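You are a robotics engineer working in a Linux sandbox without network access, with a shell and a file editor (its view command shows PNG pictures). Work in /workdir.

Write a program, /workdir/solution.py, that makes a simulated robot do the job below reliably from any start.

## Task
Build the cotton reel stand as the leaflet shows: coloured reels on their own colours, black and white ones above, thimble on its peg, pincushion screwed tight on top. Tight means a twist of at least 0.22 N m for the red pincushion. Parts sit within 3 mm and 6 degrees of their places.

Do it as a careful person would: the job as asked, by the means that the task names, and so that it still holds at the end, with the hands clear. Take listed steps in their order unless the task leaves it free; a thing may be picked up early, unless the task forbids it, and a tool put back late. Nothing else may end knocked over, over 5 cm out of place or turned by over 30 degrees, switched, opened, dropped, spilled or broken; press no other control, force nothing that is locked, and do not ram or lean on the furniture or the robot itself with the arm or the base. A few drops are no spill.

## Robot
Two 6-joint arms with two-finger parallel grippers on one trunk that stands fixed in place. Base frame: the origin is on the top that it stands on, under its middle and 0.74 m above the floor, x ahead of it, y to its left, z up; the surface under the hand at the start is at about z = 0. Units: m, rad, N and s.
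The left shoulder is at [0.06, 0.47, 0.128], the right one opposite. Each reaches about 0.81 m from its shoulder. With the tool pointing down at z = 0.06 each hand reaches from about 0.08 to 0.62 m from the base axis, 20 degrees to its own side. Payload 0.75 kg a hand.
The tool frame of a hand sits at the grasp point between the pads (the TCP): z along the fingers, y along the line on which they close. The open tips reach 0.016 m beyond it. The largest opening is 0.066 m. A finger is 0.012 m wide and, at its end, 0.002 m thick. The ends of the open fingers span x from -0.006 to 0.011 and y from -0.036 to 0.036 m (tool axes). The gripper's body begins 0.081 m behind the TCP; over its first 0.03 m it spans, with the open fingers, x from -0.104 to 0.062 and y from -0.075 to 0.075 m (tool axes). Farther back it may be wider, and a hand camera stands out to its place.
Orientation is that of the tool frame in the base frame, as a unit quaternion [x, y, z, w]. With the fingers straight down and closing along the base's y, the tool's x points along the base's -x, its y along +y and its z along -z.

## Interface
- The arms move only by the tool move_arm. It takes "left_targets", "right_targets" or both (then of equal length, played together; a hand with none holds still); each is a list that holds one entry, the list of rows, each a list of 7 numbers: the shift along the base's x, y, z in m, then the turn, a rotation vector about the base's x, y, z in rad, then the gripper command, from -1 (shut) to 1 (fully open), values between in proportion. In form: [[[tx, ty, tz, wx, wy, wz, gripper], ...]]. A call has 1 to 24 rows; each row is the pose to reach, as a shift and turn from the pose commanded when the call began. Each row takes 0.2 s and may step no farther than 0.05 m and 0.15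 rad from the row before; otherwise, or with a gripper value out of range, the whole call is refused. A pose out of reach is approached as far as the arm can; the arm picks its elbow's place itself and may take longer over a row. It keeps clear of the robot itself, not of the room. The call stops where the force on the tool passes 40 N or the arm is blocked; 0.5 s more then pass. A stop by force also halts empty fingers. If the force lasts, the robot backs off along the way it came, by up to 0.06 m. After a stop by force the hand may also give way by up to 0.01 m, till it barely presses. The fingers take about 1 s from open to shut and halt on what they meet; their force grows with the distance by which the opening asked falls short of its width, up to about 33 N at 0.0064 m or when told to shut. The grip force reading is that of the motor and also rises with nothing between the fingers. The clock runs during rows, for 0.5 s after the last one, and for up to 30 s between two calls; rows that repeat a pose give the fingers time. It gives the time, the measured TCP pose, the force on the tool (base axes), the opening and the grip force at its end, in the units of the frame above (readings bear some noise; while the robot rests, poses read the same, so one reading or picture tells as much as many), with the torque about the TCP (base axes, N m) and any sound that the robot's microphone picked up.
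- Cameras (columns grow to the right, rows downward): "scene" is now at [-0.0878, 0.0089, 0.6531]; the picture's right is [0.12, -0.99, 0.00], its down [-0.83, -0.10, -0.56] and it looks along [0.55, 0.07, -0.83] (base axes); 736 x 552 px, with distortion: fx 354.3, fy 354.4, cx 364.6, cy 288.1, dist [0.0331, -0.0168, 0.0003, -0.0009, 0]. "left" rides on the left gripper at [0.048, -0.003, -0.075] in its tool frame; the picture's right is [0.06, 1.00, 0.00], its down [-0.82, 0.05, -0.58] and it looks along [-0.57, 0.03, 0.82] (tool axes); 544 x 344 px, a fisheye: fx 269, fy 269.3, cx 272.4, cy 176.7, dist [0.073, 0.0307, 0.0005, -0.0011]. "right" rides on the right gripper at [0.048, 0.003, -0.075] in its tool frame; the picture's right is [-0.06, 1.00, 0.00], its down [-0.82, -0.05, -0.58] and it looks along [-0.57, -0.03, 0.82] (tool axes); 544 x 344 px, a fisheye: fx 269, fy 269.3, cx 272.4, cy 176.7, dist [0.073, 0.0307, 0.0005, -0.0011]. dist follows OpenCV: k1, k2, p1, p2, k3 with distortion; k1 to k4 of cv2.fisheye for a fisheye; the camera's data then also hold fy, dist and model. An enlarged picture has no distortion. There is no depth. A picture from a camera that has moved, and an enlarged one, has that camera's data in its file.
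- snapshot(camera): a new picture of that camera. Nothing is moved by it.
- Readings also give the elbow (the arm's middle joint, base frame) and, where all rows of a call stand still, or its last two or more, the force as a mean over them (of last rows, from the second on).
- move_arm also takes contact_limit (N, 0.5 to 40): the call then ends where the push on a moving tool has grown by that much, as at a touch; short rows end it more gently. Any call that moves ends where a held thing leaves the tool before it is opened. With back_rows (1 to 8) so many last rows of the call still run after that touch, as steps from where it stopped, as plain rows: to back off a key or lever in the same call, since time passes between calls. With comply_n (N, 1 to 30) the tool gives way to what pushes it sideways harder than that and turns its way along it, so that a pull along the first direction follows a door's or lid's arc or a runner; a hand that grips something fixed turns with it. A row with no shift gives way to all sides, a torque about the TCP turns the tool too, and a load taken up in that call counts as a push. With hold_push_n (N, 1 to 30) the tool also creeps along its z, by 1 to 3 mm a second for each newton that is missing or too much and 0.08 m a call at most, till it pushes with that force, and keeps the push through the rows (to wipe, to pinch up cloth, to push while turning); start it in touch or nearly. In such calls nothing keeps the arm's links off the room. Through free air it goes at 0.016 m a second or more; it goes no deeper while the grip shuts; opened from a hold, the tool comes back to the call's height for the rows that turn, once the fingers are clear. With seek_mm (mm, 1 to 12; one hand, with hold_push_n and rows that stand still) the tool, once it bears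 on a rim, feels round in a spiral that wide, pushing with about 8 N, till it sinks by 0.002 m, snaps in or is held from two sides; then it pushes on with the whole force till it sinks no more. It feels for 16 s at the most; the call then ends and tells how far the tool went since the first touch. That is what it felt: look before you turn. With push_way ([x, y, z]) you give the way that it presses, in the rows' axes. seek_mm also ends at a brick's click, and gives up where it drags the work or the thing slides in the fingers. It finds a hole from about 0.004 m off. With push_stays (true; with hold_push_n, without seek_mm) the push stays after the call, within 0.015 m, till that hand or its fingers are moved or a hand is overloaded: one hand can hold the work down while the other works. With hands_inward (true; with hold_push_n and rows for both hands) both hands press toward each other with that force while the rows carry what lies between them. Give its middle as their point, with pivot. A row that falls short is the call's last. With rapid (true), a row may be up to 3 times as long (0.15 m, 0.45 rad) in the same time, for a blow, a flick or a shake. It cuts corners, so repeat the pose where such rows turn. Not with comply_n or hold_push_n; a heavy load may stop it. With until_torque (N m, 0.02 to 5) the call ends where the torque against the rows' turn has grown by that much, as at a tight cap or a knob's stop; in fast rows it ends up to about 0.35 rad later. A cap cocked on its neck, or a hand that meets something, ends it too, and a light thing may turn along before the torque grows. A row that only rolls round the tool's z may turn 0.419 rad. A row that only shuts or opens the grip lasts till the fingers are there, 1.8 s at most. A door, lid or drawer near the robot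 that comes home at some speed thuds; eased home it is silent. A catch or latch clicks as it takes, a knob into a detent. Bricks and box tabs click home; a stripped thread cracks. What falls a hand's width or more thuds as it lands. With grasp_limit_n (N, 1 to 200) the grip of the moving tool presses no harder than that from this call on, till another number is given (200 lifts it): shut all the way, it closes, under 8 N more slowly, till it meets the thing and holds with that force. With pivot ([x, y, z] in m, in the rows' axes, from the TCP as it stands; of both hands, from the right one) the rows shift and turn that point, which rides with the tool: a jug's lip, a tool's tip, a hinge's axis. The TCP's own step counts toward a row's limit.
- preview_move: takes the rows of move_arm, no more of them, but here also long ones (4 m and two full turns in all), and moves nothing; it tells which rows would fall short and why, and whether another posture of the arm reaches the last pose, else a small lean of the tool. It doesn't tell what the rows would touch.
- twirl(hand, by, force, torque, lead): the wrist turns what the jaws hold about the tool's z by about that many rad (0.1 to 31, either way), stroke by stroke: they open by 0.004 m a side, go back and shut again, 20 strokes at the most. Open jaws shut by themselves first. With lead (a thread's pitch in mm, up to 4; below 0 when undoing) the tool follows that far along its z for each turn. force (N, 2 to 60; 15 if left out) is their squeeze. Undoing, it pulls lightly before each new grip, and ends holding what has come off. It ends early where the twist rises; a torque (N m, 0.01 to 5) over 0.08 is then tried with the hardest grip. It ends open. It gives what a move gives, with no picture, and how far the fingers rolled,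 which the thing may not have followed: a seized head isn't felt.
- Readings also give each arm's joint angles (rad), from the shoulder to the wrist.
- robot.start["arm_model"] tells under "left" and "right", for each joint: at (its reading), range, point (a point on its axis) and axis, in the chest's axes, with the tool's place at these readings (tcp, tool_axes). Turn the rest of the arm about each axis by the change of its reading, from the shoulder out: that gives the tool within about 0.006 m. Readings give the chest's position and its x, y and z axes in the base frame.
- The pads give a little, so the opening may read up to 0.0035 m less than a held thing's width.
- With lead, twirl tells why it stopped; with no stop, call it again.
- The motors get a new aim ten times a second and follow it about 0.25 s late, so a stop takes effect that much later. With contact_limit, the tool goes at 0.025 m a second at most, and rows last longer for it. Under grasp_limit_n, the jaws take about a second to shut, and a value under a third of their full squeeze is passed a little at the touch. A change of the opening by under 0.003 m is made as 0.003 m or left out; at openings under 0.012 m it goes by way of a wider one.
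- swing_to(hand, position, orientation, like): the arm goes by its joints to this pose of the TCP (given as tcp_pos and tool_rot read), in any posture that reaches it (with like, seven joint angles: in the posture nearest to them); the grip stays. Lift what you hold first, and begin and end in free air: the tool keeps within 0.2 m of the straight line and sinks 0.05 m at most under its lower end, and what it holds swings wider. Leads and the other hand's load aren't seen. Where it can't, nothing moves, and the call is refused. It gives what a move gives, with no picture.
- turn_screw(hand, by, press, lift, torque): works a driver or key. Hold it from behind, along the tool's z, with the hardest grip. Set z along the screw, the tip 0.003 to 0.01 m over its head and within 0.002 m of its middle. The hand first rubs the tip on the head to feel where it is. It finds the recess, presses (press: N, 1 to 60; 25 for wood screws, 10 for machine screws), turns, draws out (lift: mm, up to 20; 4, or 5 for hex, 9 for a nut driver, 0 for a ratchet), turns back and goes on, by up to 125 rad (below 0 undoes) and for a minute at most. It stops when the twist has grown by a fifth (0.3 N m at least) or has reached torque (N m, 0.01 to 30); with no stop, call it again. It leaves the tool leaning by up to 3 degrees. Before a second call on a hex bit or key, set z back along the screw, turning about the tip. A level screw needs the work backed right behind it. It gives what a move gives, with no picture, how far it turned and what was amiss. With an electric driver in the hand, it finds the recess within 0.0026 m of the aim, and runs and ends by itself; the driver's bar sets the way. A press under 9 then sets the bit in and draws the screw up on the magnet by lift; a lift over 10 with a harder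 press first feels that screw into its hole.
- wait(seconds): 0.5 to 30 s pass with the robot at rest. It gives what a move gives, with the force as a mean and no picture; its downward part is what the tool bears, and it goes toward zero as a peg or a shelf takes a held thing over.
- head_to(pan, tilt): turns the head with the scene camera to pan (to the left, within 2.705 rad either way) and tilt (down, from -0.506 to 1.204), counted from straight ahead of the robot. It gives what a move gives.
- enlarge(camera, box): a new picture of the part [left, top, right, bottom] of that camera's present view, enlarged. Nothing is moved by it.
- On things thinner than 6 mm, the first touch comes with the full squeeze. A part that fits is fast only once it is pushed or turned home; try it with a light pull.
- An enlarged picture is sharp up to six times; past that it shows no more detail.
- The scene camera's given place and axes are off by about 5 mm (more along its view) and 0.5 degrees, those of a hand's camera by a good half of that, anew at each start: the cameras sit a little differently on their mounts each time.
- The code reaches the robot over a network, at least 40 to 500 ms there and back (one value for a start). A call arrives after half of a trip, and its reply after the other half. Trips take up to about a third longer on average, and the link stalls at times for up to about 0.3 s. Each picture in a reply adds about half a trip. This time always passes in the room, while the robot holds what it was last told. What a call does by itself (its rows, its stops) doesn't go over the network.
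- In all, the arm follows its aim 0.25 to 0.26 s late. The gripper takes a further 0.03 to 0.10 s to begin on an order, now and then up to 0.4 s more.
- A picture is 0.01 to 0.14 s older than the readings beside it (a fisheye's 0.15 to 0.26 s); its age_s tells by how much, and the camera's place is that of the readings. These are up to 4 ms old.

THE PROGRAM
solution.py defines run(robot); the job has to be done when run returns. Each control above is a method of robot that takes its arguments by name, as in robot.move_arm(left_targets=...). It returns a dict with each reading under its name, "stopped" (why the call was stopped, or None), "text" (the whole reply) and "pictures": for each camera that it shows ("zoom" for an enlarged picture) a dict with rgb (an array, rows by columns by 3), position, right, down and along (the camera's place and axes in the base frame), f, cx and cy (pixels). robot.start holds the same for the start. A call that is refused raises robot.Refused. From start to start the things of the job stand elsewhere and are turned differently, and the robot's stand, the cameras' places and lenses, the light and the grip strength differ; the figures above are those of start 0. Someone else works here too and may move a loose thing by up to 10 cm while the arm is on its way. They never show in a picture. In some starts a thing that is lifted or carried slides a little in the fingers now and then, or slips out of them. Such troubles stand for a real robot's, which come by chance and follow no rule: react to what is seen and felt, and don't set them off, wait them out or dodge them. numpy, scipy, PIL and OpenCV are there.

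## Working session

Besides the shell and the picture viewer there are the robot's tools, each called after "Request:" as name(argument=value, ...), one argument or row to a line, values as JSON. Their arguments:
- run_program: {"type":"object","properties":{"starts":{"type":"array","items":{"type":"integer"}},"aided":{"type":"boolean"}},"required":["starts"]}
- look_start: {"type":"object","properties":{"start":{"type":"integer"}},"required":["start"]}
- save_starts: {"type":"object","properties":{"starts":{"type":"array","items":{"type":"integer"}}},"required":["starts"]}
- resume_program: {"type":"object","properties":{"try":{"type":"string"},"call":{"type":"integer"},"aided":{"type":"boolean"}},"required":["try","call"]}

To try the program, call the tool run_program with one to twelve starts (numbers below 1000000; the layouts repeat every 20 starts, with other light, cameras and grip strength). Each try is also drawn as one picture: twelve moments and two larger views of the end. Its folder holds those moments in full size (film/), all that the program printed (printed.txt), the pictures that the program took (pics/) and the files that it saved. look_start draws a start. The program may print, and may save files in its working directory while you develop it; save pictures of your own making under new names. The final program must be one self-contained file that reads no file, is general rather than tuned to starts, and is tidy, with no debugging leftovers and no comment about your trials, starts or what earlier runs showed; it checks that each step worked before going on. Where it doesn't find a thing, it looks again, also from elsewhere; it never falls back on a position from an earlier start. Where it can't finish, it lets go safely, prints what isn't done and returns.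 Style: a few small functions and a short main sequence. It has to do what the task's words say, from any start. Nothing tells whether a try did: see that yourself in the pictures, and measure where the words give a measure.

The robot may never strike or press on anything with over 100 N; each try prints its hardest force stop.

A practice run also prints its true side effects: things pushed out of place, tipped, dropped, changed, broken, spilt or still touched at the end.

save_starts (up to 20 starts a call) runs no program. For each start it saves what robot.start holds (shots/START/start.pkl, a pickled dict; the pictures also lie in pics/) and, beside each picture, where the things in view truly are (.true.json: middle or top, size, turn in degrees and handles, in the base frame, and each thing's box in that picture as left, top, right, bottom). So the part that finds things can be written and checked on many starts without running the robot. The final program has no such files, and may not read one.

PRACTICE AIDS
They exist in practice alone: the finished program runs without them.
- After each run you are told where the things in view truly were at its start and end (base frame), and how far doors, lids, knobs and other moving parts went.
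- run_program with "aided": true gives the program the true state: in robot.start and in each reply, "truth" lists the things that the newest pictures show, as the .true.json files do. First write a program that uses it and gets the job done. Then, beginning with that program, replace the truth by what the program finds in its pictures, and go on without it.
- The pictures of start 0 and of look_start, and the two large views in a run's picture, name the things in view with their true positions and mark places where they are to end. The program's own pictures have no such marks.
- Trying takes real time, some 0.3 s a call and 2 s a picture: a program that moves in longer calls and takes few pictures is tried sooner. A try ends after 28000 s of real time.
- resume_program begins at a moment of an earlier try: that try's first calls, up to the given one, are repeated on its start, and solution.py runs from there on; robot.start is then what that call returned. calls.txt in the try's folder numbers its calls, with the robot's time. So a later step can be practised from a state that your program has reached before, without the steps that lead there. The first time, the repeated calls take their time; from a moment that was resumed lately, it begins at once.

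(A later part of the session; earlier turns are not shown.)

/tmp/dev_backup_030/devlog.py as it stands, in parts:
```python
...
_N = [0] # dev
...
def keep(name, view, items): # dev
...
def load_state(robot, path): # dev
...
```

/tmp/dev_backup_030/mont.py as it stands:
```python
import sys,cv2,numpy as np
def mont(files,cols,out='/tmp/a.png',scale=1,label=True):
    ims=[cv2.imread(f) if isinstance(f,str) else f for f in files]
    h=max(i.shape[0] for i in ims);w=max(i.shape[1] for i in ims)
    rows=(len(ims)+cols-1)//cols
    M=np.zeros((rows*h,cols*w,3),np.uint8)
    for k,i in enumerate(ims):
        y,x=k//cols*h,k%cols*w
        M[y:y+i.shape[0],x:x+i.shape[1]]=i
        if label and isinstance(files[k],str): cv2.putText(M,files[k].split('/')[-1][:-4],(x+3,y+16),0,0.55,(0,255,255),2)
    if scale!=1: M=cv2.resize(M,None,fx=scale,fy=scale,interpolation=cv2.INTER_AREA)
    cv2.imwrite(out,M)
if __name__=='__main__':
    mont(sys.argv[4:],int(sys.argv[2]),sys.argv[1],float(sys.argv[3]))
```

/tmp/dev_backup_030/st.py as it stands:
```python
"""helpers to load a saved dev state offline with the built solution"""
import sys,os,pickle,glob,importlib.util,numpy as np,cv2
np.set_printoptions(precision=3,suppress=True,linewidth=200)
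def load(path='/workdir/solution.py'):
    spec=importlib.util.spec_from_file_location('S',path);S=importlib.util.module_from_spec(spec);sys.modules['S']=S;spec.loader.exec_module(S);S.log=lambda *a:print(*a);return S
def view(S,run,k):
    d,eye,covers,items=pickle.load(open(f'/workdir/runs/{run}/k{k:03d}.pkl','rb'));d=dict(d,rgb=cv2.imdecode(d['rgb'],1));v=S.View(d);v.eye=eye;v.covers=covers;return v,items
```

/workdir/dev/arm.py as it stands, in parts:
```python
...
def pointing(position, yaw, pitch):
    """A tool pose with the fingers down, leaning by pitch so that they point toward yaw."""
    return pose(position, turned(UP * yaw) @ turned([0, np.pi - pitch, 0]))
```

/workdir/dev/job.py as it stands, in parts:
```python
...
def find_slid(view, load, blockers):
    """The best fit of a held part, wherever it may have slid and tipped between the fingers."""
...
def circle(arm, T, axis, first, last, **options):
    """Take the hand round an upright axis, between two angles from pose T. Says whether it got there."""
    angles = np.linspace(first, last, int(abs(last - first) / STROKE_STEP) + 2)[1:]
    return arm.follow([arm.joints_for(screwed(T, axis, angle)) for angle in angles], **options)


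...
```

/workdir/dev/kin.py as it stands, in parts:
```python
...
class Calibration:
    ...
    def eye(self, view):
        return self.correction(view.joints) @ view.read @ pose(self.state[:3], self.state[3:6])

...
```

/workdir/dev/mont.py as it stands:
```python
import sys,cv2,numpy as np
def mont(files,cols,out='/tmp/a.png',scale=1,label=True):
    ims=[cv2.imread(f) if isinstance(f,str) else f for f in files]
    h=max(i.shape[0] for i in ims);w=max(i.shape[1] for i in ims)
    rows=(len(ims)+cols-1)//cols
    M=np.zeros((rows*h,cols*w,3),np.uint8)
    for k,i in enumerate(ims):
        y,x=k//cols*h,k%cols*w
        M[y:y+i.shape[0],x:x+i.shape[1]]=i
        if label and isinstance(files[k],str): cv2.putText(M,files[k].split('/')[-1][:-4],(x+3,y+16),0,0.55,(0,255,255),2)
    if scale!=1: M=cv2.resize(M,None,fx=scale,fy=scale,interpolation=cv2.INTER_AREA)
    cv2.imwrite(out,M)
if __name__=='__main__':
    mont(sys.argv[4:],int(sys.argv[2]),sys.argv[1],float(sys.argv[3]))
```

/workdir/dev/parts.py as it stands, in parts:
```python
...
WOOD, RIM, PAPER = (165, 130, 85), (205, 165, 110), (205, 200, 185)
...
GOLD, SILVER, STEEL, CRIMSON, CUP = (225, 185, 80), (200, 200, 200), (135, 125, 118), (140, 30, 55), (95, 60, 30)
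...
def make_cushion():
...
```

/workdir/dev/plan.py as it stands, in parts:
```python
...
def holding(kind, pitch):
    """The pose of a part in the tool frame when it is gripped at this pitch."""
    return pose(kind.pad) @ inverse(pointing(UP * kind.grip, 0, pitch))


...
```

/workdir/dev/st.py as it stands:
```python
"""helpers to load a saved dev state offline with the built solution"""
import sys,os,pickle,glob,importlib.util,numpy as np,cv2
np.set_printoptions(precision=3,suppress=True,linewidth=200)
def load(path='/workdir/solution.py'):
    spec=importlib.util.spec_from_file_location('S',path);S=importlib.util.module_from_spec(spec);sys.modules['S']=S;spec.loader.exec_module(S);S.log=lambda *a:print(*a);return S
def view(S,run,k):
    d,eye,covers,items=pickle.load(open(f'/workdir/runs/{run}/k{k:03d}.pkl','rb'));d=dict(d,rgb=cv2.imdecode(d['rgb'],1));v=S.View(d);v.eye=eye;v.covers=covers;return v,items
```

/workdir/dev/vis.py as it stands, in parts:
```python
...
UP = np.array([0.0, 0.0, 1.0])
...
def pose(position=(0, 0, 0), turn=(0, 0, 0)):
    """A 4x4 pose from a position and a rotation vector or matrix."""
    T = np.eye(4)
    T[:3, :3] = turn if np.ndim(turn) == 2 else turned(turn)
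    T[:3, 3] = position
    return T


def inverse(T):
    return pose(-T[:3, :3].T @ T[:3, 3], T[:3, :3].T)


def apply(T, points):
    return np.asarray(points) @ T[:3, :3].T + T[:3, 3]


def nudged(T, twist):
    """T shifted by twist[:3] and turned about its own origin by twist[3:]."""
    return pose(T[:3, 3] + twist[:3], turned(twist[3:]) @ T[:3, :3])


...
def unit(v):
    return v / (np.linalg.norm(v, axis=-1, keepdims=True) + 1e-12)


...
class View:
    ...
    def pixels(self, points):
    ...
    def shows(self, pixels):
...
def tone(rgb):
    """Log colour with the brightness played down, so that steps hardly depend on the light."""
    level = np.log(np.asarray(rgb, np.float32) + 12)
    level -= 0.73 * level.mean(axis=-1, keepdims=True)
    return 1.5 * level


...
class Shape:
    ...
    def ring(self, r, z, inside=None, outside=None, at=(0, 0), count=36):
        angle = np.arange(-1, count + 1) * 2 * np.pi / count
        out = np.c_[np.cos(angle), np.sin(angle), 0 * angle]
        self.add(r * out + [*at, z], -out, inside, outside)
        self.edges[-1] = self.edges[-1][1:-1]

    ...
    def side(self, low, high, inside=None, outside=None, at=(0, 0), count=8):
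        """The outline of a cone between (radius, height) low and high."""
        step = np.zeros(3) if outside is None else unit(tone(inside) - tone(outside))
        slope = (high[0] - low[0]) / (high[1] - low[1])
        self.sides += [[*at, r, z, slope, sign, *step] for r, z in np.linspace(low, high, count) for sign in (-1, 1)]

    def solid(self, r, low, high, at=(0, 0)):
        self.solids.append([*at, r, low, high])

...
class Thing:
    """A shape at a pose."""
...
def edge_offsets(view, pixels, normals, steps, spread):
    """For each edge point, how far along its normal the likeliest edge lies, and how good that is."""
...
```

```bash
cd /workdir; awk '/== step 17 /{on=1} on' runs/031_start69/log.txt | sed -n 49,90p | grep -v "watch\|survey\|== step" | cut -c1-110 | head -24; ls runs/031_start69/state*117* ; cat > /tmp/a.py <<'E'
import sys;sys.path.insert(0,'/workdir/dev')
import st,numpy as np,pickle
S=st.load()
class R: pass
c=S.load_state(R(),'/workdir/runs/031_start69/state117.pkl')
for a in c.arms:
    if a.load: print(a.hand,a.load.pose, a.width); print(S.holding(S.CUSHION,.35))
E
python3 /tmp/a.py; python3 dev/mont.py /tmp/m.jpg 3 0.5 runs/031_start69/k089*.jpg runs/031_start69/k091*.jpg runs/031_start69/k094*.jpg runs/031_start69/k097*.jpg runs/031_start69/k105*.jpg $(ls runs/031_start69/k1*load*.jpg | tail -1)
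```

```text
1179   load 0.30 0.39 [-13.3  -0.5   8.8  -0.  -19.8   0. ] w 45.60 k110
1179 TROUBLE Trouble('the pincushion does not go on') call 546
1196 found
1196 TROUBLE Trouble('there is no room to put the pincushion down') call 560
1209 found
1210 TROUBLE Trouble('there is no room to put the pincushion down') call 573
1222 found
1223 TROUBLE Trouble('there is no room to put the pincushion down') call 586
1236 found
1236 TROUBLE Trouble('there is no room to put the pincushion down') call 599
1253 found
1254 TROUBLE Trouble('there is no room to put the pincushion down') call 612
1267 found
1267 TROUBLE Trouble('there is no room to put the pincushion down') call 625
1281 found
1281 TROUBLE Trouble('there is no room to put the pincushion down') call 638
1294 found
runs/031_start69/state117.pkl
runs/031_start69/state117_651.pkl
right [[-0.872 -0.004 -0.49  -0.001]
 [-0.005  1.     0.001 -0.   ]
 [ 0.49   0.003 -0.872  0.021]
 [ 0.     0.     0.     1.   ]] 0.0456
[[-0.939  0.    -0.343  0.006]
 [ 0.     1.     0.     0.   ]
 [ 0.343  0.    -0.939  0.024]
 [ 0.     0.     0.     1.   ]]
```

View /tmp/m.jpg

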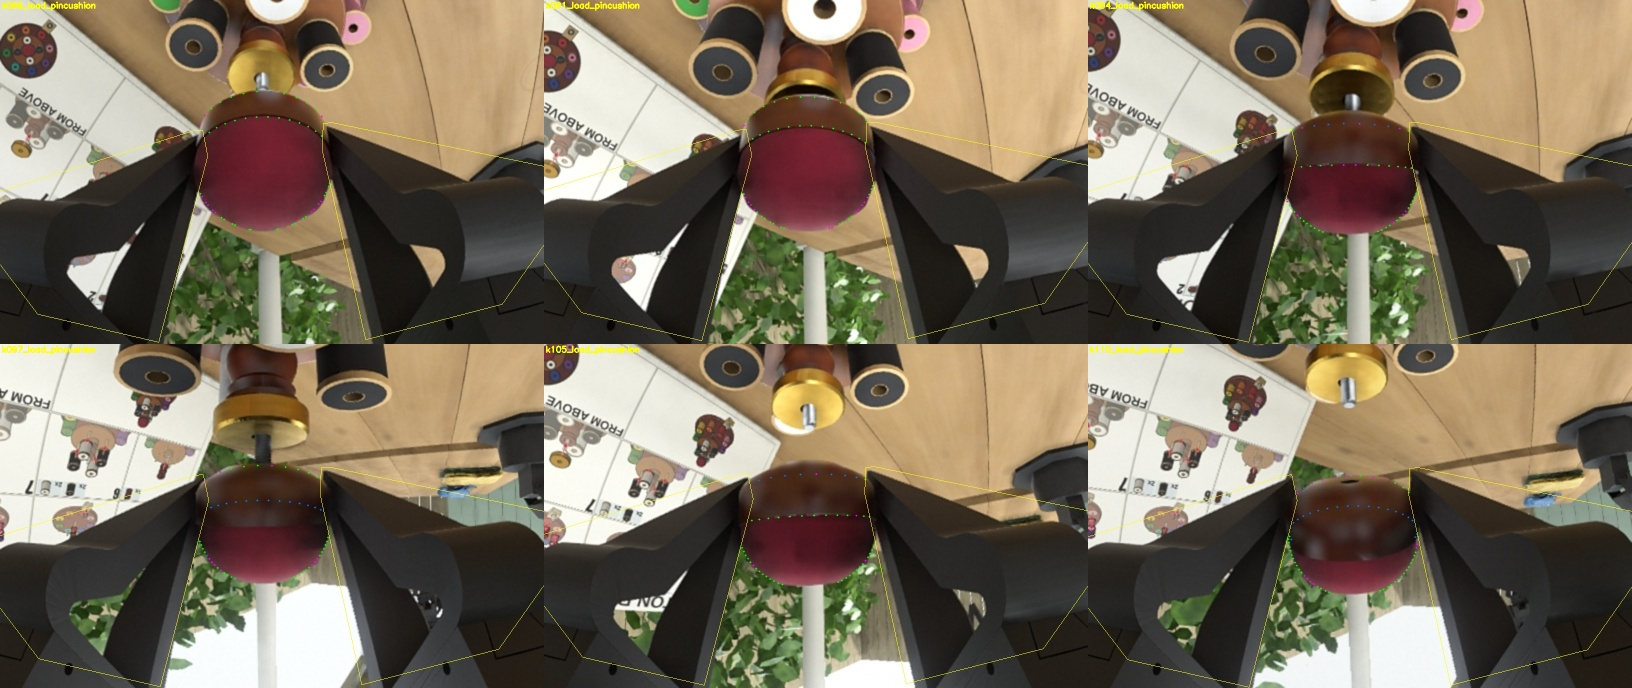

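```bash
cd /workdir; cat > /tmp/a.py <<'E'
import sys;sys.path.insert(0,'/workdir/dev')
import st,numpy as np,cv2,copy
S=st.load()
ims=[]
for k in (94,97,105,110):
    v,items=st.view(S,'031_start69',k)
    T=items[0][1]; p=v.pixels(S.apply(T,[0,0,.02]))
    im=np.ascontiguousarray(v.data['rgb'][:,:,::-1]); x,y=p.astype(int)
    c=im[y-80:y+70,x-80:x+80].astype(np.float32)
    c=(255*(c/255)**0.6).astype(np.uint8)
    ims.append(cv2.resize(c,None,fx=2.5,fy=2.5,interpolation=cv2.INTER_CUBIC))
cv2.imwrite('/tmp/m.jpg',np.hstack(ims))
E
python3 /tmp/a.py; ls runs/030_start53/*pincushion*.jpg
```

```text
runs/030_start53/k092_sight_pincushion.jpg
runs/030_start53/k094_put_pincushion.jpg
runs/030_start53/k095_load_pincushion.jpg
runs/030_start53/k096_check_pincushion.jpg
runs/030_start53/k106_sight_pincushion.jpg
runs/030_start53/k107_load_pincushion.jpg
runs/030_start53/k108_check_pincushion.jpg
runs/030_start53/k109_sight_pincushion.jpg
runs/030_start53/k111_load_pincushion.jpg
runs/030_start53/k112_put_pincushion.jpg
runs/030_start53/k113_load_pincushion.jpg
runs/030_start53/k115_load_pincushion.jpg
runs/030_start53/k116_put_pincushion.jpg
runs/030_start53/k117_load_pincushion.jpg
runs/030_start53/k119_load_pincushion.jpg
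runs/030_start53/k120_put_pincushion.jpg
runs/030_start53/k121_load_pincushion.jpg
runs/030_start53/k123_load_pincushion.jpg
runs/030_start53/k124_put_pincushion.jpg
runs/030_start53/k125_load_pincushion.jpg
runs/030_start53/k126_check_pincushion.jpg
runs/030_start53/k127_sight_pincushion.jpg
runs/030_start53/k128_sight_pincushion.jpg
runs/030_start53/k129_sight_pincushion.jpg
runs/030_start53/k130_sight_pincushion.jpg
runs/030_start53/k131_sight_pincushion.jpg
runs/030_start53/k132_sight_pincushion.jpg
runs/030_start53/k133_sight_pincushion.jpg
```

View /tmp/m.jpg

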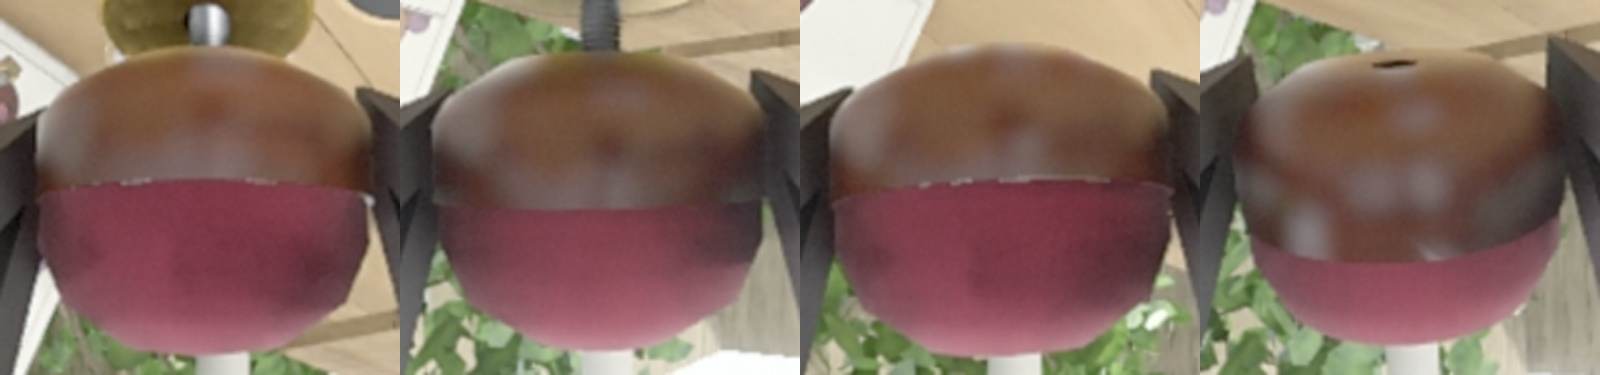

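```bash
cd /workdir; cat > /tmp/a.py <<'E'
import sys;sys.path.insert(0,'/workdir/dev')
import st,numpy as np,cv2,copy,os
S=st.load()
from S import *
def variant(r0,z1):
    c=S.make_cushion()
    if r0:
        c.ring(r0,0,CUP,WOOD,count=24)
        c.side((r0+.002,z1*.002/(.024-r0)),(.022,z1*(1-.002/(.024-r0))),CUP,WOOD,count=5)
        c.solids[-1]=[0,0,r0,0,.01]
        c.solid((r0+.024)/2,z1/2,.01)
    return c
os.chdir('/tmp')
for r0,z1 in ((0,0),(.010,.009),(.012,.009),(.014,.009),(.016,.009)):
    c=variant(r0,z1); out=[]
    for k in (89,91,94,97,105,110):
        v,items=st.view(S,'031_start69',k)
        tool=v.eye@inverse(pose([0.048,0.003,-0.075],np.array([[-0.06,1,0],[-.82,-.05,-.58],[-.57,-.03,.82]]).T))
        tool=pose(tool[:3,3],Rotation.from_matrix(tool[:3,:3]).as_matrix())
        v.eye=inverse(tool)@v.eye
        load=Thing(c,holding(c,.5))
        T,s,_=find_slid(v,load,[])[0]
        out.append('%d %.2f p%.0f (%.1f %.1f)'%(k,s,np.degrees(np.arctan2(-T[0,2],-T[2,2])),*(apply(T,UP*.017)[::2]*1e3)))
        if r0==.012: S._N[0]=k; keep('x',v,[(c,T,[])])
    print(r0,z1,' | '.join(out))
E
python3 /tmp/a.py; python3 dev/mont.py /tmp/m.jpg 3 0.5 /tmp/k090_x.jpg /tmp/k092_x.jpg /tmp/k095_x.jpg /tmp/k098_x.jpg /tmp/k106_x.jpg /tmp/k111_x.jpg;  awk '/== step (17|117|217) /{on=1} /== step 18 /{on=0} on' runs/030_start53/log.txt | tail -32 | grep -v watch | cut -c1-100
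```

```text
0 0 89 0.50 p23 (-1.5 6.1) | 91 0.54 p31 (-1.9 6.3) | 94 0.30 p53 (2.3 -1.2) | 97 0.27 p28 (2.4 0.3) | 105 0.38 p53 (1.5 -3.1) | 110 0.27 p18 (-5.3 1.1)
0.01 0.009 89 0.50 p23 (-1.5 6.1) | 91 0.54 p31 (-1.9 6.3) | 94 0.32 p48 (-2.9 3.4) | 97 0.35 p38 (-9.1 9.8) | 105 0.45 p50 (-3.1 1.6) | 110 0.30 p36 (-10.9 2.7)
0.012 0.009 89 0.50 p23 (-1.5 6.1) | 91 0.52 p31 (-1.9 6.3) | 94 0.43 p49 (-3.4 5.0) | 97 0.29 p30 (-5.0 -2.6) | 105 0.38 p33 (-8.1 6.9) | 110 0.29 p32 (-11.8 2.5)
0.014 0.009 89 0.50 p23 (-1.5 6.1) | 91 0.55 p31 (-1.6 6.1) | 94 0.29 p48 (-8.1 11.6) | 97 0.28 p28 (-8.6 2.9) | 105 0.33 p28 (-6.4 -0.9) | 110 0.27 p92 (-10.6 -1.4)
0.016 0.009 89 0.47 p22 (-1.7 6.4) | 91 0.51 p30 (-2.1 6.3) | 94 0.28 p27 (-8.8 8.1) | 97 0.26 p26 (-9.2 3.4) | 105 0.33 p22 (-7.9 -0.1) | 110 0.24 p101 (-12.3 -0.5)
1422   check 0.32 [-0.1 -4.   1.5 -0.  -0.  -0.7] open 66.00 k108
1423 pick pincushion left 44
1426 sight pincushion left 0.54 [ 1.2  0.3 -1.2  0.   0.   3.5] k109
1430   at [-0.5  0.4 -1.  -0.1 -0.  -0.1] width 46.00 27.10
1445   load 0.38 0.46 [-0.4  0.6 -0.1  0.2  0.2 -0.2] w 46.00 k111
1445   stand 0.29 [ 0.9  1.5 -0.4 -0.1  0.1  0. ] k112
1459   over [0.4 0.4 3.1 0.3 0.1 0.1]
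1470   down [ 0.8 -2.8  9.  -1.1 -0.6  0.1] [ 2.1 -5.7  9.7]
1489   load 0.33 0.41 [ 0.4 -0.1  0.  -0.   0.1  0. ] w 45.90 k113
1489   seat [ 1.1 -4.3  7.2 -2.2 -0.7 -0.1]
1528   load 0.37 0.45 [ 0.   0.1 -0.5  0.1 -0.3 -0.1] w 45.90 k115
1529   stand 0.28 [ 0.9  1.6 -0.5 -0.1  0.1 -0. ] k116
1534   over [-0.1  0.3  4.8 -0.1  0.3  0.2]
1541   down [ 1.1 -2.6  9.2 -0.9 -0.4 -0. ] [ 0.7 -2.2  6.5]
1558   load 0.33 0.41 [ 0.6  0.1  0.1  0.1 -0.2 -0.1] w 45.90 k117
1558   seat [ 1.9 -5.4  6.3 -2.7 -0.7  0.1]
1597   load 0.36 0.44 [-0.5 -0.1 -0.1  0.1  0.1 -0.1] w 45.90 k119
1598   stand 0.29 [ 1.   1.7 -0.5 -0.1  0.1  0. ] k120
1610   over [ 0.2  0.   4.3 -0.1  0.  -0.1]
1617   down [ 0.9 -2.2  9.1 -0.9 -0.5  0. ] [-0.1 -0.2  6.5]
1635   load 0.33 0.41 [ 0.5  0.   0.3  0.1 -0.2 -0.1] w 45.90 k121
1635   seat [ 1.3 -4.8  6.5 -2.5 -0.4 -0.2]
1667   load 0.35 0.43 [-0.6 -0.  -0.2  0.1  0.1 -0.1] w 45.90 k123
1668   stand 0.31 [ 1.1  1.5 -0.5 -0.1  0.1  0. ] k124
1674   over [-0.3 -0.   4.  -0.   0.1  0.2]
1681   down [ 0.6 -3.7  7.9 -1.  -0.5 -0.3] [ 0.  -2.6  7.7]
1697   load 0.37 0.45 [ 0.3  0.1  0.3  0.1  0.  -0.1] w 45.80 k125
1697   seat [ 0.7 -5.7  1.9 -2.   0.1  0.4]
```

```bash
cd /workdir; cat > /tmp/prof.py <<'E'
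import sys;sys.path.insert(0,'/workdir/dev')
import st,numpy as np,cv2,copy,os
S=st.load()
from S import *
from scipy.optimize import least_squares
def tv(run,k,hand):
    v,items=st.view(S,run,k); s=1 if hand=='right' else -1
    M=pose([0.048,0.003*s,-0.075],Rotation.from_matrix(np.array([[-0.06*s,1,0],[-.82,-.05*s,-.58],[-.57,-.03*s,.82]]).T).as_matrix())
    T=M@inverse(v.eye)@items[0][1]; v.eye=M
    return v,T
A=np.arange(120)*2*np.pi/120
def ringp(r,z): return np.c_[r*np.cos(A),r*np.sin(A),0*A+z]
def hull(v,T,prof):
    P=apply(T,np.vstack([ringp(r,z) for r,z in prof])); L=apply(inverse(v.eye),P); xy=L[:,:2]/L[:,2:]
    i=cv2.convexHull((xy*1000).astype(np.float32),returnPoints=False)[:,0]
    Q=P[i]; Q=np.vstack([np.linspace(a,b,int(np.linalg.norm(a-b)/.001)+1,endpoint=False) for a,b in zip(Q,np.roll(Q,-1,0))])
    return v.pixels(Q),apply(inverse(T),Q)[:,2]
def seam(v,T,r,z):
    P=ringp(r,z); e=apply(inverse(T),v.eye[:3,3]); ok=(P[:,:2]*(e-P)[:,:2]).sum(1)>0.0003
    P=np.roll(P,-np.argmin(ok),0)[np.roll(ok,-np.argmin(ok))]
    return v.pixels(apply(T,P))
def normals(px):
    t=unit(np.gradient(px,axis=0)); return t[:,::-1]*[1,-1]
def dist(pts,poly):
    d=np.linalg.norm(pts[:,None]-poly,axis=2); i=d.argmin(1); return ((pts-poly[i])*normals(poly)[i]).sum(1)
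def profile(p): return [(p[0],0),(p[1],.0045),(.024,p[2]),(.024,p[3]),(p[4],.026),(p[5],.031),(p[6],.036),(p[7],.040),(.0005,.042)]
pics=[('031_start69',89,'right',None),('031_start69',91,'right',None),('031_start69',94,'right',49),('031_start69',97,'right',62),('031_start69',105,'right',50),('031_start69',110,'right',88),('030_start53',111,'left',None),('030_start53',107,'left',None)]
V=[];Ts=[]
for run,k,h,p in pics:
    v,T=tv(run,k,h)
    if p: T=pose([-.0034,0,.004])@inverse(pointing(UP*.017,0,np.radians(p)))
    V.append(v);Ts.append(T)
p=np.array([.012,.019,.009,.02,.023,.0208,.0165,.01])
for it,sp in enumerate((7,6,5,4,3,3,2,2,1.5,1.5,1.5,1.5)):
    E=[]
    for v,T in zip(V,Ts):
        px,z=hull(v,T,profile(p)); n=normals(px); n*=np.sign(((px-px.mean(0))*n).sum(1))[:,None]; ok=v.shows(px)
        o,g=edge_offsets(v,px[ok],n[ok],np.zeros((ok.sum(),3)),sp); a=(px[ok]+o[:,None]*n[ok],g)
        px=seam(v,T,.024,p[3]); n=normals(px); n*=-np.sign(n[:,1:]); ok=v.shows(px)
        o,g=edge_offsets(v,px[ok],n[ok],np.tile(unit(tone(CRIMSON)-tone(CUP)),(ok.sum(),1)),sp*1.5); E.append((a,(px[ok]+o[:,None]*n[ok],g)))
    def res(x):
        q=p+x[:8]*(it>3); R=[x[:8]*300]
        for i,(v,T) in enumerate(zip(V,Ts)):
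            t=np.r_[x[8+5*i:13+5*i],0]; U=nudged(T,t); (a,ga),(b,gb)=E[i]
            R+=[dist(a,hull(v,U,profile(q))[0])*ga,dist(b,seam(v,U,.024,q[3]))*gb*1.5,t*[100,100,100,20,3,0]]
        return np.concatenate(R)
    x=least_squares(res,np.zeros(8+5*len(V)),loss='soft_l1',f_scale=sp/3,x_scale=[.001]*8+[.001,.001,.001,.03,.03]*len(V),diff_step=None,max_nfev=4,jac=lambda x:np.array([(res(x+d)-r0)/d.max() for r0 in [res(x)] for d in np.diag([2e-4]*8+[1e-4,1e-4,1e-4,3e-3,3e-3]*len(V))]).T).x
    p=p+x[:8]*(it>3); Ts=[nudged(T,np.r_[x[8+5*i:13+5*i],0]) for i,T in enumerate(Ts)]
print(np.array(profile(p)).T*1e3)
ims=[]
for (run,k,h,_),v,T in zip(pics,V,Ts):
    T0=tv(run,k,h)[1]
    print(k,'p%.0f'%np.degrees(np.arctan2(-T[0,2],-T[2,2])),apply(T,UP*.017)*1e3,'hole vs logged',(inverse(T0)@T)[:3,3]*1e3)
    c=v.pixels(apply(T,UP*.02)); x,y=c.astype(int); im=np.ascontiguousarray(v.data['rgb'][:,:,::-1])[y-80:y+80,x-80:x+80].astype(np.float32)
    im=cv2.resize((255*(im/255)**0.6).astype(np.uint8),None,fx=2.5,fy=2.5,interpolation=cv2.INTER_CUBIC)
    for q in np.r_[hull(v,T,profile(p))[0][::3],seam(v,T,.024,p[3])[::2]]: cv2.circle(im,tuple(((q-[x-80,y-80]+.5)*2.5).astype(int)),1,(0,255,0),-1)
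    ims.append(im)
cv2.imwrite('/tmp/m.jpg',np.vstack([np.hstack(ims[:4]),np.hstack(ims[4:])]))
import pickle;pickle.dump((pics,Ts),open('/tmp/cush.pkl','wb'))
E
time python3 /tmp/prof.py
```

```text
Traceback (most recent call last):
  File "/tmp/prof.py", line 39, in <module>
    px=seam(v,T,.024,p[3]); n=normals(px); n*=-np.sign(n[:,1:]); ok=v.shows(px)
                              ~~~~~~~^^^^
  File "/tmp/prof.py", line 23, in normals
    t=unit(np.gradient(px,axis=0)); return t[:,::-1]*[1,-1]
           ~~~~~~~~~~~^^^^^^^^^^^
ValueError: Shape of array too small to calculate a numerical gradient, at least (edge_order + 1) elements are required.

real	0m0.563s
user	0m0.695s
sys	0m0.059s
```

View /tmp/m.jpg

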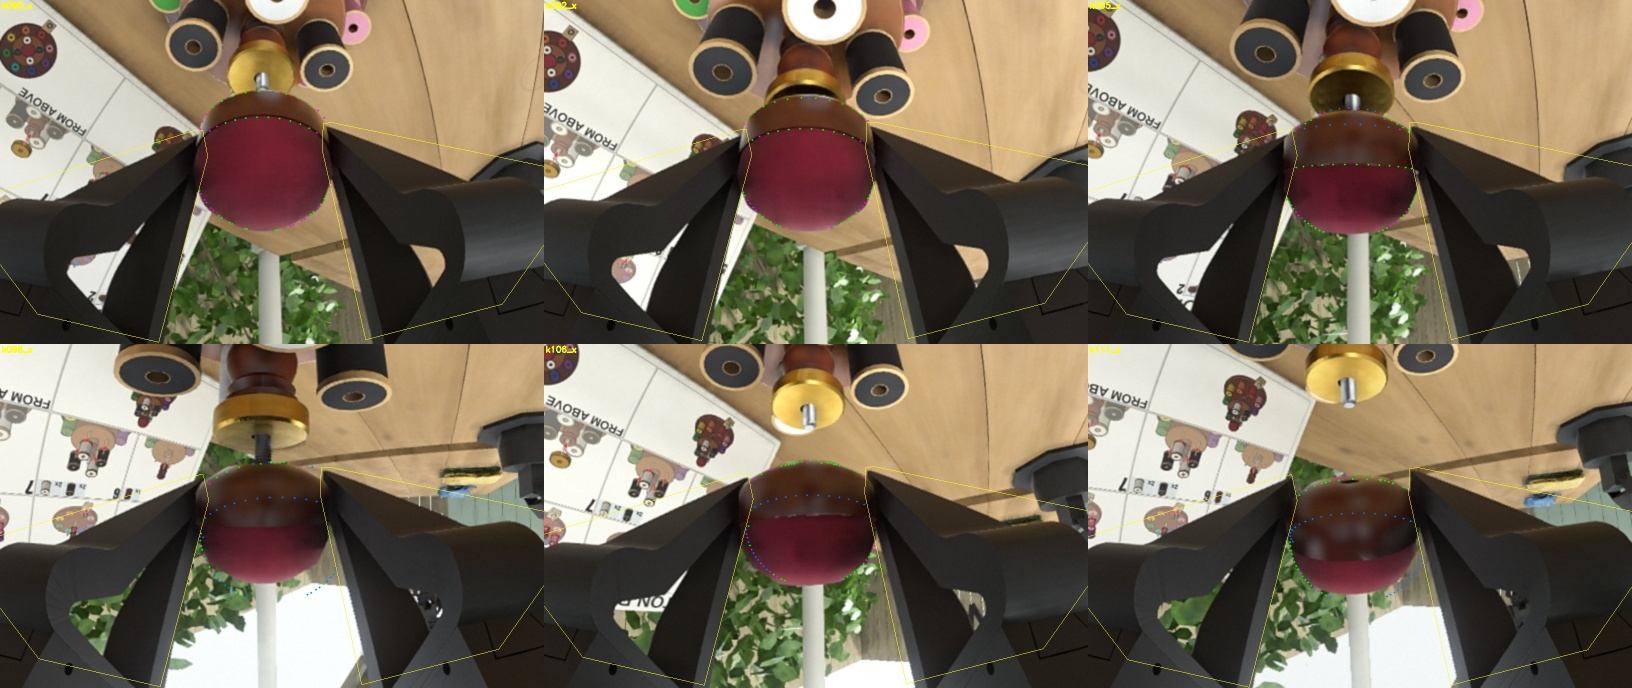

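```bash
cd /workdir; sed -i "s/,('030_start53',107,'left',None)/,('030_start53',119,'left',None)/" /tmp/prof.py; time python3 /tmp/prof.py 2>&1 | tail -14
```

```text
[[11.771 20.338 24.    24.    23.849 22.01  18.003 11.389  0.5  ]
 [ 0.     4.5    6.85  19.432 26.    31.    36.    40.    42.   ]]
89 p21 [-3.656 -3.262  9.538] hole vs logged [ 3.738  0.144 -1.73 ]
91 p29 [-4.234 -3.386  9.509] hole vs logged [ 2.506  0.103 -1.309]
94 p51 [-4.571 -3.612  7.536] hole vs logged [ 4.212 -0.135 -0.014]
97 p59 [-6.217 -3.856  7.295] hole vs logged [-6.733 -0.312  0.497]
105 p50 [-6.166 -3.234  5.358] hole vs logged [ 3.561 -0.262 -0.133]
110 p75 [-11.03   -3.338   6.625] hole vs logged [-14.206  -0.038   4.172]
111 p45 [-0.28   0.875  9.703] hole vs logged [ 4.469  0.461 -0.249]
119 p48 [0.946 0.844 8.438] hole vs logged [ 2.22   0.154 -0.067]
real	0m55.309s
user	0m58.852s
sys	0m0.096s
```

View /tmp/m.jpg

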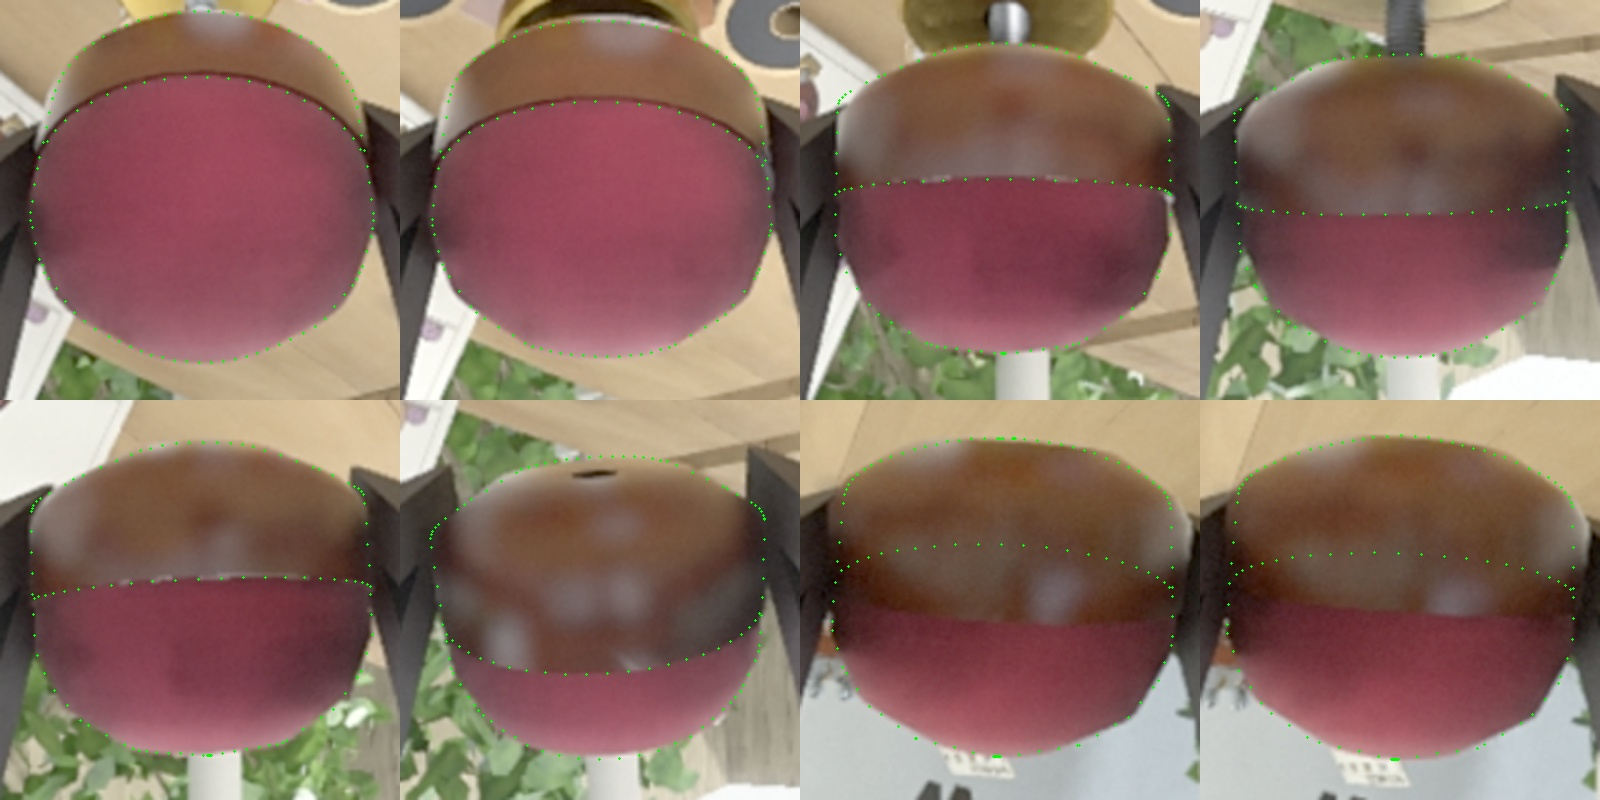

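```bash
cd /workdir; python3 - <<'E'
s=open('/tmp/prof.py').read()
s=s.replace("def profile(p): return [(p[0],0),(p[1],.0045),(.024,p[2]),(.024,p[3]),(p[4],.026),(p[5],.031),(p[6],.036),(p[7],.040),(.0005,.042)]",
"def profile(p): return [(p[0],0),(p[1],.004),(p[2],p[8]),(.024,p[3]),(p[4],p[9]),(p[5],p[10]),(p[6],.0375),(p[7],.0405),(.0005,p[11])]")
s=s.replace("p=np.array([.012,.019,.009,.02,.023,.0208,.0165,.01])","p=np.array([.012,.018,.0235,.02,.0235,.021,.014,.008,.009,.025,.032,.042])")
s=s.replace("x[:8]","x[:12]").replace("x[8+5*i:13+5*i]","x[12+5*i:17+5*i]").replace("8+5*len","12+5*len").replace("[.001]*8","[.001]*12").replace("[2e-4]*8","[2e-4]*12")
s=s.replace("('030_start53',111,'left',None),('030_start53',119,'left',None)","('030_start53',111,'left',63),('030_start53',119,'left',64)")
s=s.replace("if p: T=pose([-.0034,0,.004])@inverse(pointing(UP*.017,0,np.radians(p)))","if p: T=pose(apply(T,UP*.021) if h=='left' else [-.006,-.0034,.004])@inverse(pointing(UP*.021,0,np.radians(p)))")
s=s.replace("'right',88","'right',76").replace("'right',62","'right',59").replace("(7,6,5,4,3,3,2,2,1.5,1.5,1.5,1.5)","(7,6,5,4,3,3,2,2,2,1.5,1.5,1.5,1.5,1.2,1.2)")
open('/tmp/prof.py','w').write(s)
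E
time python3 /tmp/prof.py 2>&1 | tail -14
```

```text
[[14.579 21.332 24.632 24.    24.145 20.609 15.596 10.95   0.5  ]
 [ 0.     4.     8.461 20.095 26.352 34.19  37.5   40.5   41.528]]
89 p20 [-3.464 -3.379  9.778] hole vs logged [ 3.832 -0.185 -2.021]
91 p29 [-3.62  -3.417  9.374] hole vs logged [ 1.928  0.001 -1.474]
94 p47 [-6.946 -3.775  9.569] hole vs logged [ 8.592 -0.354  0.603]
97 p57 [-8.216 -3.768  9.332] hole vs logged [-3.121 -0.284 -0.126]
105 p46 [-8.365 -3.341  7.123] hole vs logged [ 7.502 -0.303  0.407]
110 p73 [-12.365  -3.497   8.106] hole vs logged [-11.987  -0.129   3.2  ]
111 p67 [1.774 0.955 8.895] hole vs logged [-3.867  0.497  0.157]
119 p63 [1.753 1.    8.655] hole vs logged [-2.657  0.57   0.115]
real	1m8.551s
user	1m13.089s
sys	0m0.090s
```

View /tmp/m.jpg

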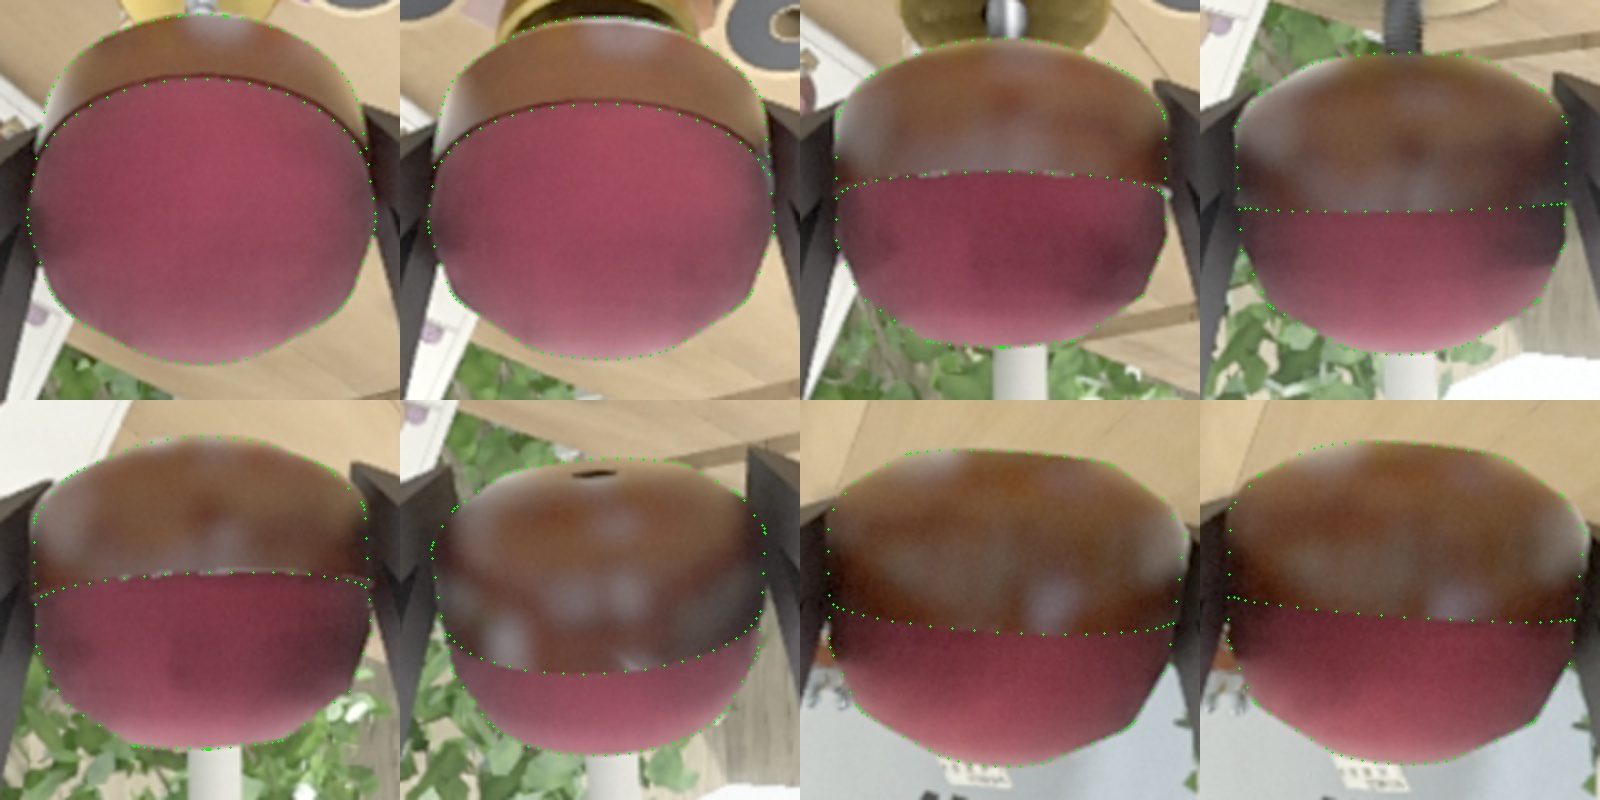

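```bash
cd /workdir; cat dev/survey.py | sed -n 1,171p
```

```text
from parts import *
from devlog import *


# ---------------------------------------------------------------- the table from above

MAP_STEP, MAP_CORNER, MAP_SIZE = 0.0008, np.array([0.8, 0.62]), (1550, 1130)


class Overview(View):
    """Views from one place, merged into the picture that a camera there would take looking straight down."""

    def __init__(self, views):
        place, rgb = views[0].eye[:3, 3], np.zeros(MAP_SIZE[::-1] + (3,), np.uint8)
        rows, columns = np.mgrid[5:MAP_SIZE[1]:10, 5:MAP_SIZE[0]:10] * MAP_STEP
        for view in views:
            pixels = view.pixels(np.dstack([MAP_CORNER[0] - rows, MAP_CORNER[1] - columns, 0 * rows])).astype(np.float32)
            shown = cv2.resize(view.shows(pixels).astype(np.float32), MAP_SIZE) > 0.999
            pixels = cv2.resize(pixels, MAP_SIZE)
            rgb[shown] = cv2.remap(np.asarray(view.data['rgb']), pixels, None, cv2.INTER_LINEAR)[shown]
        near = rgb[400:900:5, 300:1250:5]
        rgb[~rgb.any(axis=2)] = table = np.median(near[near.any(axis=2)], axis=0)
        cy, cx = (MAP_CORNER - place[:2]) / MAP_STEP
        super().__init__(dict(position=place, right=[0, -1, 0], down=[-1, 0, 0], along=[0, 0, -1],
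                              f=place[2] / MAP_STEP, cx=cx, cy=cy, rgb=rgb))
        gain = WOOD / table
        self.rgb *= gain
        self.tones, self.ceiling = tone(self.rgb), 255 * gain

    @cached_property
    def grain(self):
        """The direction of the edge at each pixel, as the cosine and sine of twice its angle."""
        xx = yy = xy = 0
        for layer in range(3):
            gx, gy = (cv2.Sobel(self.tones[..., layer], cv2.CV_32F, *order, scale=1 / 4) for order in ((1, 0), (0, 1)))
            xx, yy, xy = xx + gx * gx, yy + gy * gy, xy + gx * gy
        return np.array([xx - yy, 2 * xy]) / (xx + yy + 0.06 ** 2)

    def point(self, pixels, height=0.0):
        """Where the rays through these pixels meet a level plane."""
        d, eye = self.data, self.eye[:3, 3]
        rays = np.insert((np.asarray(pixels) + 0.5 - [d['cx'], d['cy']]) / d['f'], 2, 1, axis=-1) @ self.eye[:3, :3].T
        return eye + rays * (height - eye[2]) / rays[..., 2:]

    def in_pixels(self, length, height):
        return length * self.data['f'] / (self.eye[2, 3] - height)

    def circles(self, radius, height, count=40):
        """The middles of the clearest level circles of this size."""
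        r = self.in_pixels(radius, height)
        y, x = np.mgrid[-int(r + 5):int(r + 6), -int(r + 5):int(r + 6)]
        ring, angle = np.exp(-0.5 * (np.hypot(x, y) - r) ** 2), 2 * np.arctan2(y, x)
        strength = sum(cv2.filter2D(grain, -1, ring * wave(angle)) for grain, wave in zip(self.grain, (np.cos, np.sin)))
        return self.point(strongest(strength, count), height)

    def patches(self, colour, before, count=40):
        """The pixels of small patches that are neither bare table nor as they were, the likest to a colour first."""
        new = np.min([np.linalg.norm(self.tones - other, axis=2) for other in (tone(WOOD), *before)], axis=0)
        weight = np.minimum(new, 0.3) * (0.3 + np.exp(-np.sum((self.tones - tone(colour)) ** 2, axis=2) / 0.3))
        return strongest(cv2.GaussianBlur(weight, (0, 0), 9) - 0.7 * cv2.GaussianBlur(weight, (0, 0), 27), count)


def strongest(picture, count):
    peaks = np.argwhere(picture == cv2.dilate(picture, np.ones((15, 15))))
    return peaks[np.argsort(-picture[tuple(peaks.T)])[:count], ::-1]


def colour_miss(view, kind, T):
    """How far the colour that shows at pose T is from the kind's own, in any likely light; 1 is still usual."""
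    standing = T[2, 2] > 0.9
    patch = kind.patch if standing else np.outer(np.linspace(0.35, 0.65, 9) * kind.height, UP)
    seen = np.median(view.colours(view.pixels(apply(T, patch))), axis=0)
    light, glare = np.mgrid[0.7 if standing else 0.5:1.45:0.1, 0:50:10].reshape(2, -1, 1)
    expected = np.minimum(light * kind.colour + glare - 8, view.ceiling)
    unusual = 0.3 * abs(light - 1) + glare / 600
    return np.linalg.norm(np.c_[tone(expected) - tone(seen), unusual], axis=1).min() / kind.colour_spread


def find_foot(view, shape):
    """The foot with whatever is on it, by its ring of colours."""
    small = cv2.resize(view.tones, None, fx=0.25, fy=0.25, interpolation=cv2.INTER_AREA)
    likes = {colour: cv2.GaussianBlur(np.exp(-np.sum((small - tone(THREADS[colour])) ** 2, axis=2) / 0.15), (0, 0), 3)
             for colour in SPOTS}
    best, guess, scale = -1, None, view.in_pixels(0.25, FOOT_TOP)
    for angle in np.radians(np.arange(0, 360, 6)):
        total = sum(np.roll(likes[colour], np.round(scale * turned(UP * angle)[:2, :2] @ at).astype(int), (0, 1))
                    for colour, at in SPOTS.items())
        _, peak, _, pixel = cv2.minMaxLoc(total)
        if peak > best:
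            best, guess = peak, pose(view.point(np.multiply(pixel, 4) + 1.5, FOOT_TOP) * [1, 1, 0], UP * angle)
    return locate(view, shape, guess, [0.02, 0.02, 0.01, 0.02, 0.02, 0.08], 0.03)


def find_leaflet(view):
    """The leaflet, by the near corners of a large patch of paper."""
    paper = ((view.rgb[..., 2] > 0.75 * view.rgb[..., 0]) & (view.rgb.min(axis=2) > 100)).astype(np.uint8)
    paper = cv2.morphologyEx(paper, cv2.MORPH_CLOSE, np.ones((9, 9)))
    cv2.fillPoly(paper, cv2.findContours(paper, cv2.RETR_EXTERNAL, cv2.CHAIN_APPROX_SIMPLE)[0], 1)
    paper = cv2.morphologyEx(paper, cv2.MORPH_OPEN, np.ones((55, 55)))
    fits = []
    for outline in cv2.findContours(paper, cv2.RETR_EXTERNAL, cv2.CHAIN_APPROX_SIMPLE)[0]:
        points = view.point(outline[:, 0])
        left, right = (points[np.argmax(points @ [-1, side, 0])] for side in (1, -1))
        guess = pose((left + right) / 2, UP * np.arctan2(right[0] - left[0], left[1] - right[1]))
        fits.append(locate(view, LEAFLET, guess, [0.02, 0.02, 0.002, 0.005, 0.005, 0.08], 0.04))
    T, score, _ = max(fits, key=lambda fit: fit[1], default=(None, 0, None))
    return [Thing(LEAFLET, T)] if score > 0.25 else []


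def upright_fits(view, kind, middles, known):
    """Scores and poses of the kind standing under each of these circles."""
    weight = np.diag(1 / np.square([0.005, 0.005, 0.001, 0.003, 0.003, 0.2]))
    for middle in middles:
        miss = colour_miss(view, kind, pose(middle * [1, 1, 0]))
        if miss < 2 and not any(other.hides(middle[None], view)[0] for other in known):
            for yaw in np.radians(range(0, 90, 15 if kind.square else 90)):
                guess = pose(middle * [1, 1, 0], UP * yaw)
                T, score, _ = refine(view, kind, guess, guess, weight, known, (3, 2, 1.5, 1.5, 1.5))
                yield score * np.exp(-0.3 * miss ** 2), T


def fallen_fits(view, kind, pixels, known):
    """Scores and poses of the kind resting on the table or the stand, at the first pixels that nothing known fills."""
    floors = [(thing.pose[:2, 3], thing.kind.radius, thing.pose[2, 3] + thing.kind.floor)
              for thing in known if thing.kind.floor]
    spots = []
    for pixel in pixels:
        floor = max([0] + [top for at, r, top in floors if np.linalg.norm(view.point(pixel, top + 0.012)[:2] - at) < r])
        if not any(thing.hides(view.point(pixel, floor + 0.005)[None], view)[0] for thing in known):
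            spots.append((pixel, floor))
    for pixel, floor in spots[:6]:
        lift, lean = (0.003, 0.1) if floor else (0.001, 0.02)
        for rest in kind.rests:
            middle = apply(rest, UP * kind.height / 2)[2]
            period = 90 if kind.square else 1 if rest[2, 2] > 0.9 else 180 if kind.flips else 360
            for yaw in np.radians(range(0, period, 20)):
                guess = pose(view.point(pixel, floor + middle) - UP * middle, UP * yaw) @ rest
                T, score, _ = locate(view, kind, guess, [0.01, 0.01, lift, lean, lean, 0.2], 0.012, known)
                yield score * np.exp(-0.2 * colour_miss(view, kind, T) ** 2), T


def share_out(view, kinds, fits):
    """The best score and thing for each of the kinds, where each spot of the picture is given out once."""
    spots, scores, poses = [], np.zeros((len(kinds), 2000)), {}
    for row, kind in enumerate(kinds):
        for score, T in fits[kind]:
            if score > 0.2:
                spots.append(view.pixels(apply(T, UP * kind.height / 2)))
                column = np.argmax(np.linalg.norm(np.array(spots) - spots[-1], axis=1) < 20) % 2000
                if score > scores[row, column]:
                    scores[row, column], poses[row, column] = score, T
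    pairs = zip(*linear_sum_assignment(-scores))
    return [(scores[pair], Thing(kinds[pair[0]], poses[pair])) for pair in pairs if pair in poses]


def find_parts(view, kinds, known, seats, before=()):
    """A score and a thing for each of the kinds, as far as they show: standing, on their seats or fallen."""
    circles = {face: view.circles(*face) for face in {kind.face for kind in kinds}}
    fits = {kind: list(upright_fits(view, kind, circles[kind.face], known)) for kind in set(kinds)}
    for seat in seats:
        T, score, _ = locate(view, seat.kind, seat.pose, [0.001, 0.001, 0.001, 0.01, 0.01, 0.04], 0.003, known)
        log('  on seat?', score, colour_miss(view, seat.kind, T)) # dev
        if score > 0.3:
            fits[seat.kind].append((score, T))
    sure = [thing for score, thing in share_out(view, kinds, fits) if score > 0.4]
    for kind in fits:
        if kinds.count(kind) > sum(thing.kind is kind for thing in sure):
            fits[kind] += fallen_fits(view, kind, view.patches(kind.colour, before), known + sure)
    found = share_out(view, kinds, fits) # dev
    log('found', *['%s%s %.2f' % (t.kind.name[:3], '' if t.pose[2, 2] > .9 and t.pose[2, 3] < .01 else '(FALLEN %.0f)' % (1e3 * t.pose[2, 3]), s) for s, t in found]) # dev
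    return share_out(view, kinds, fits)
```

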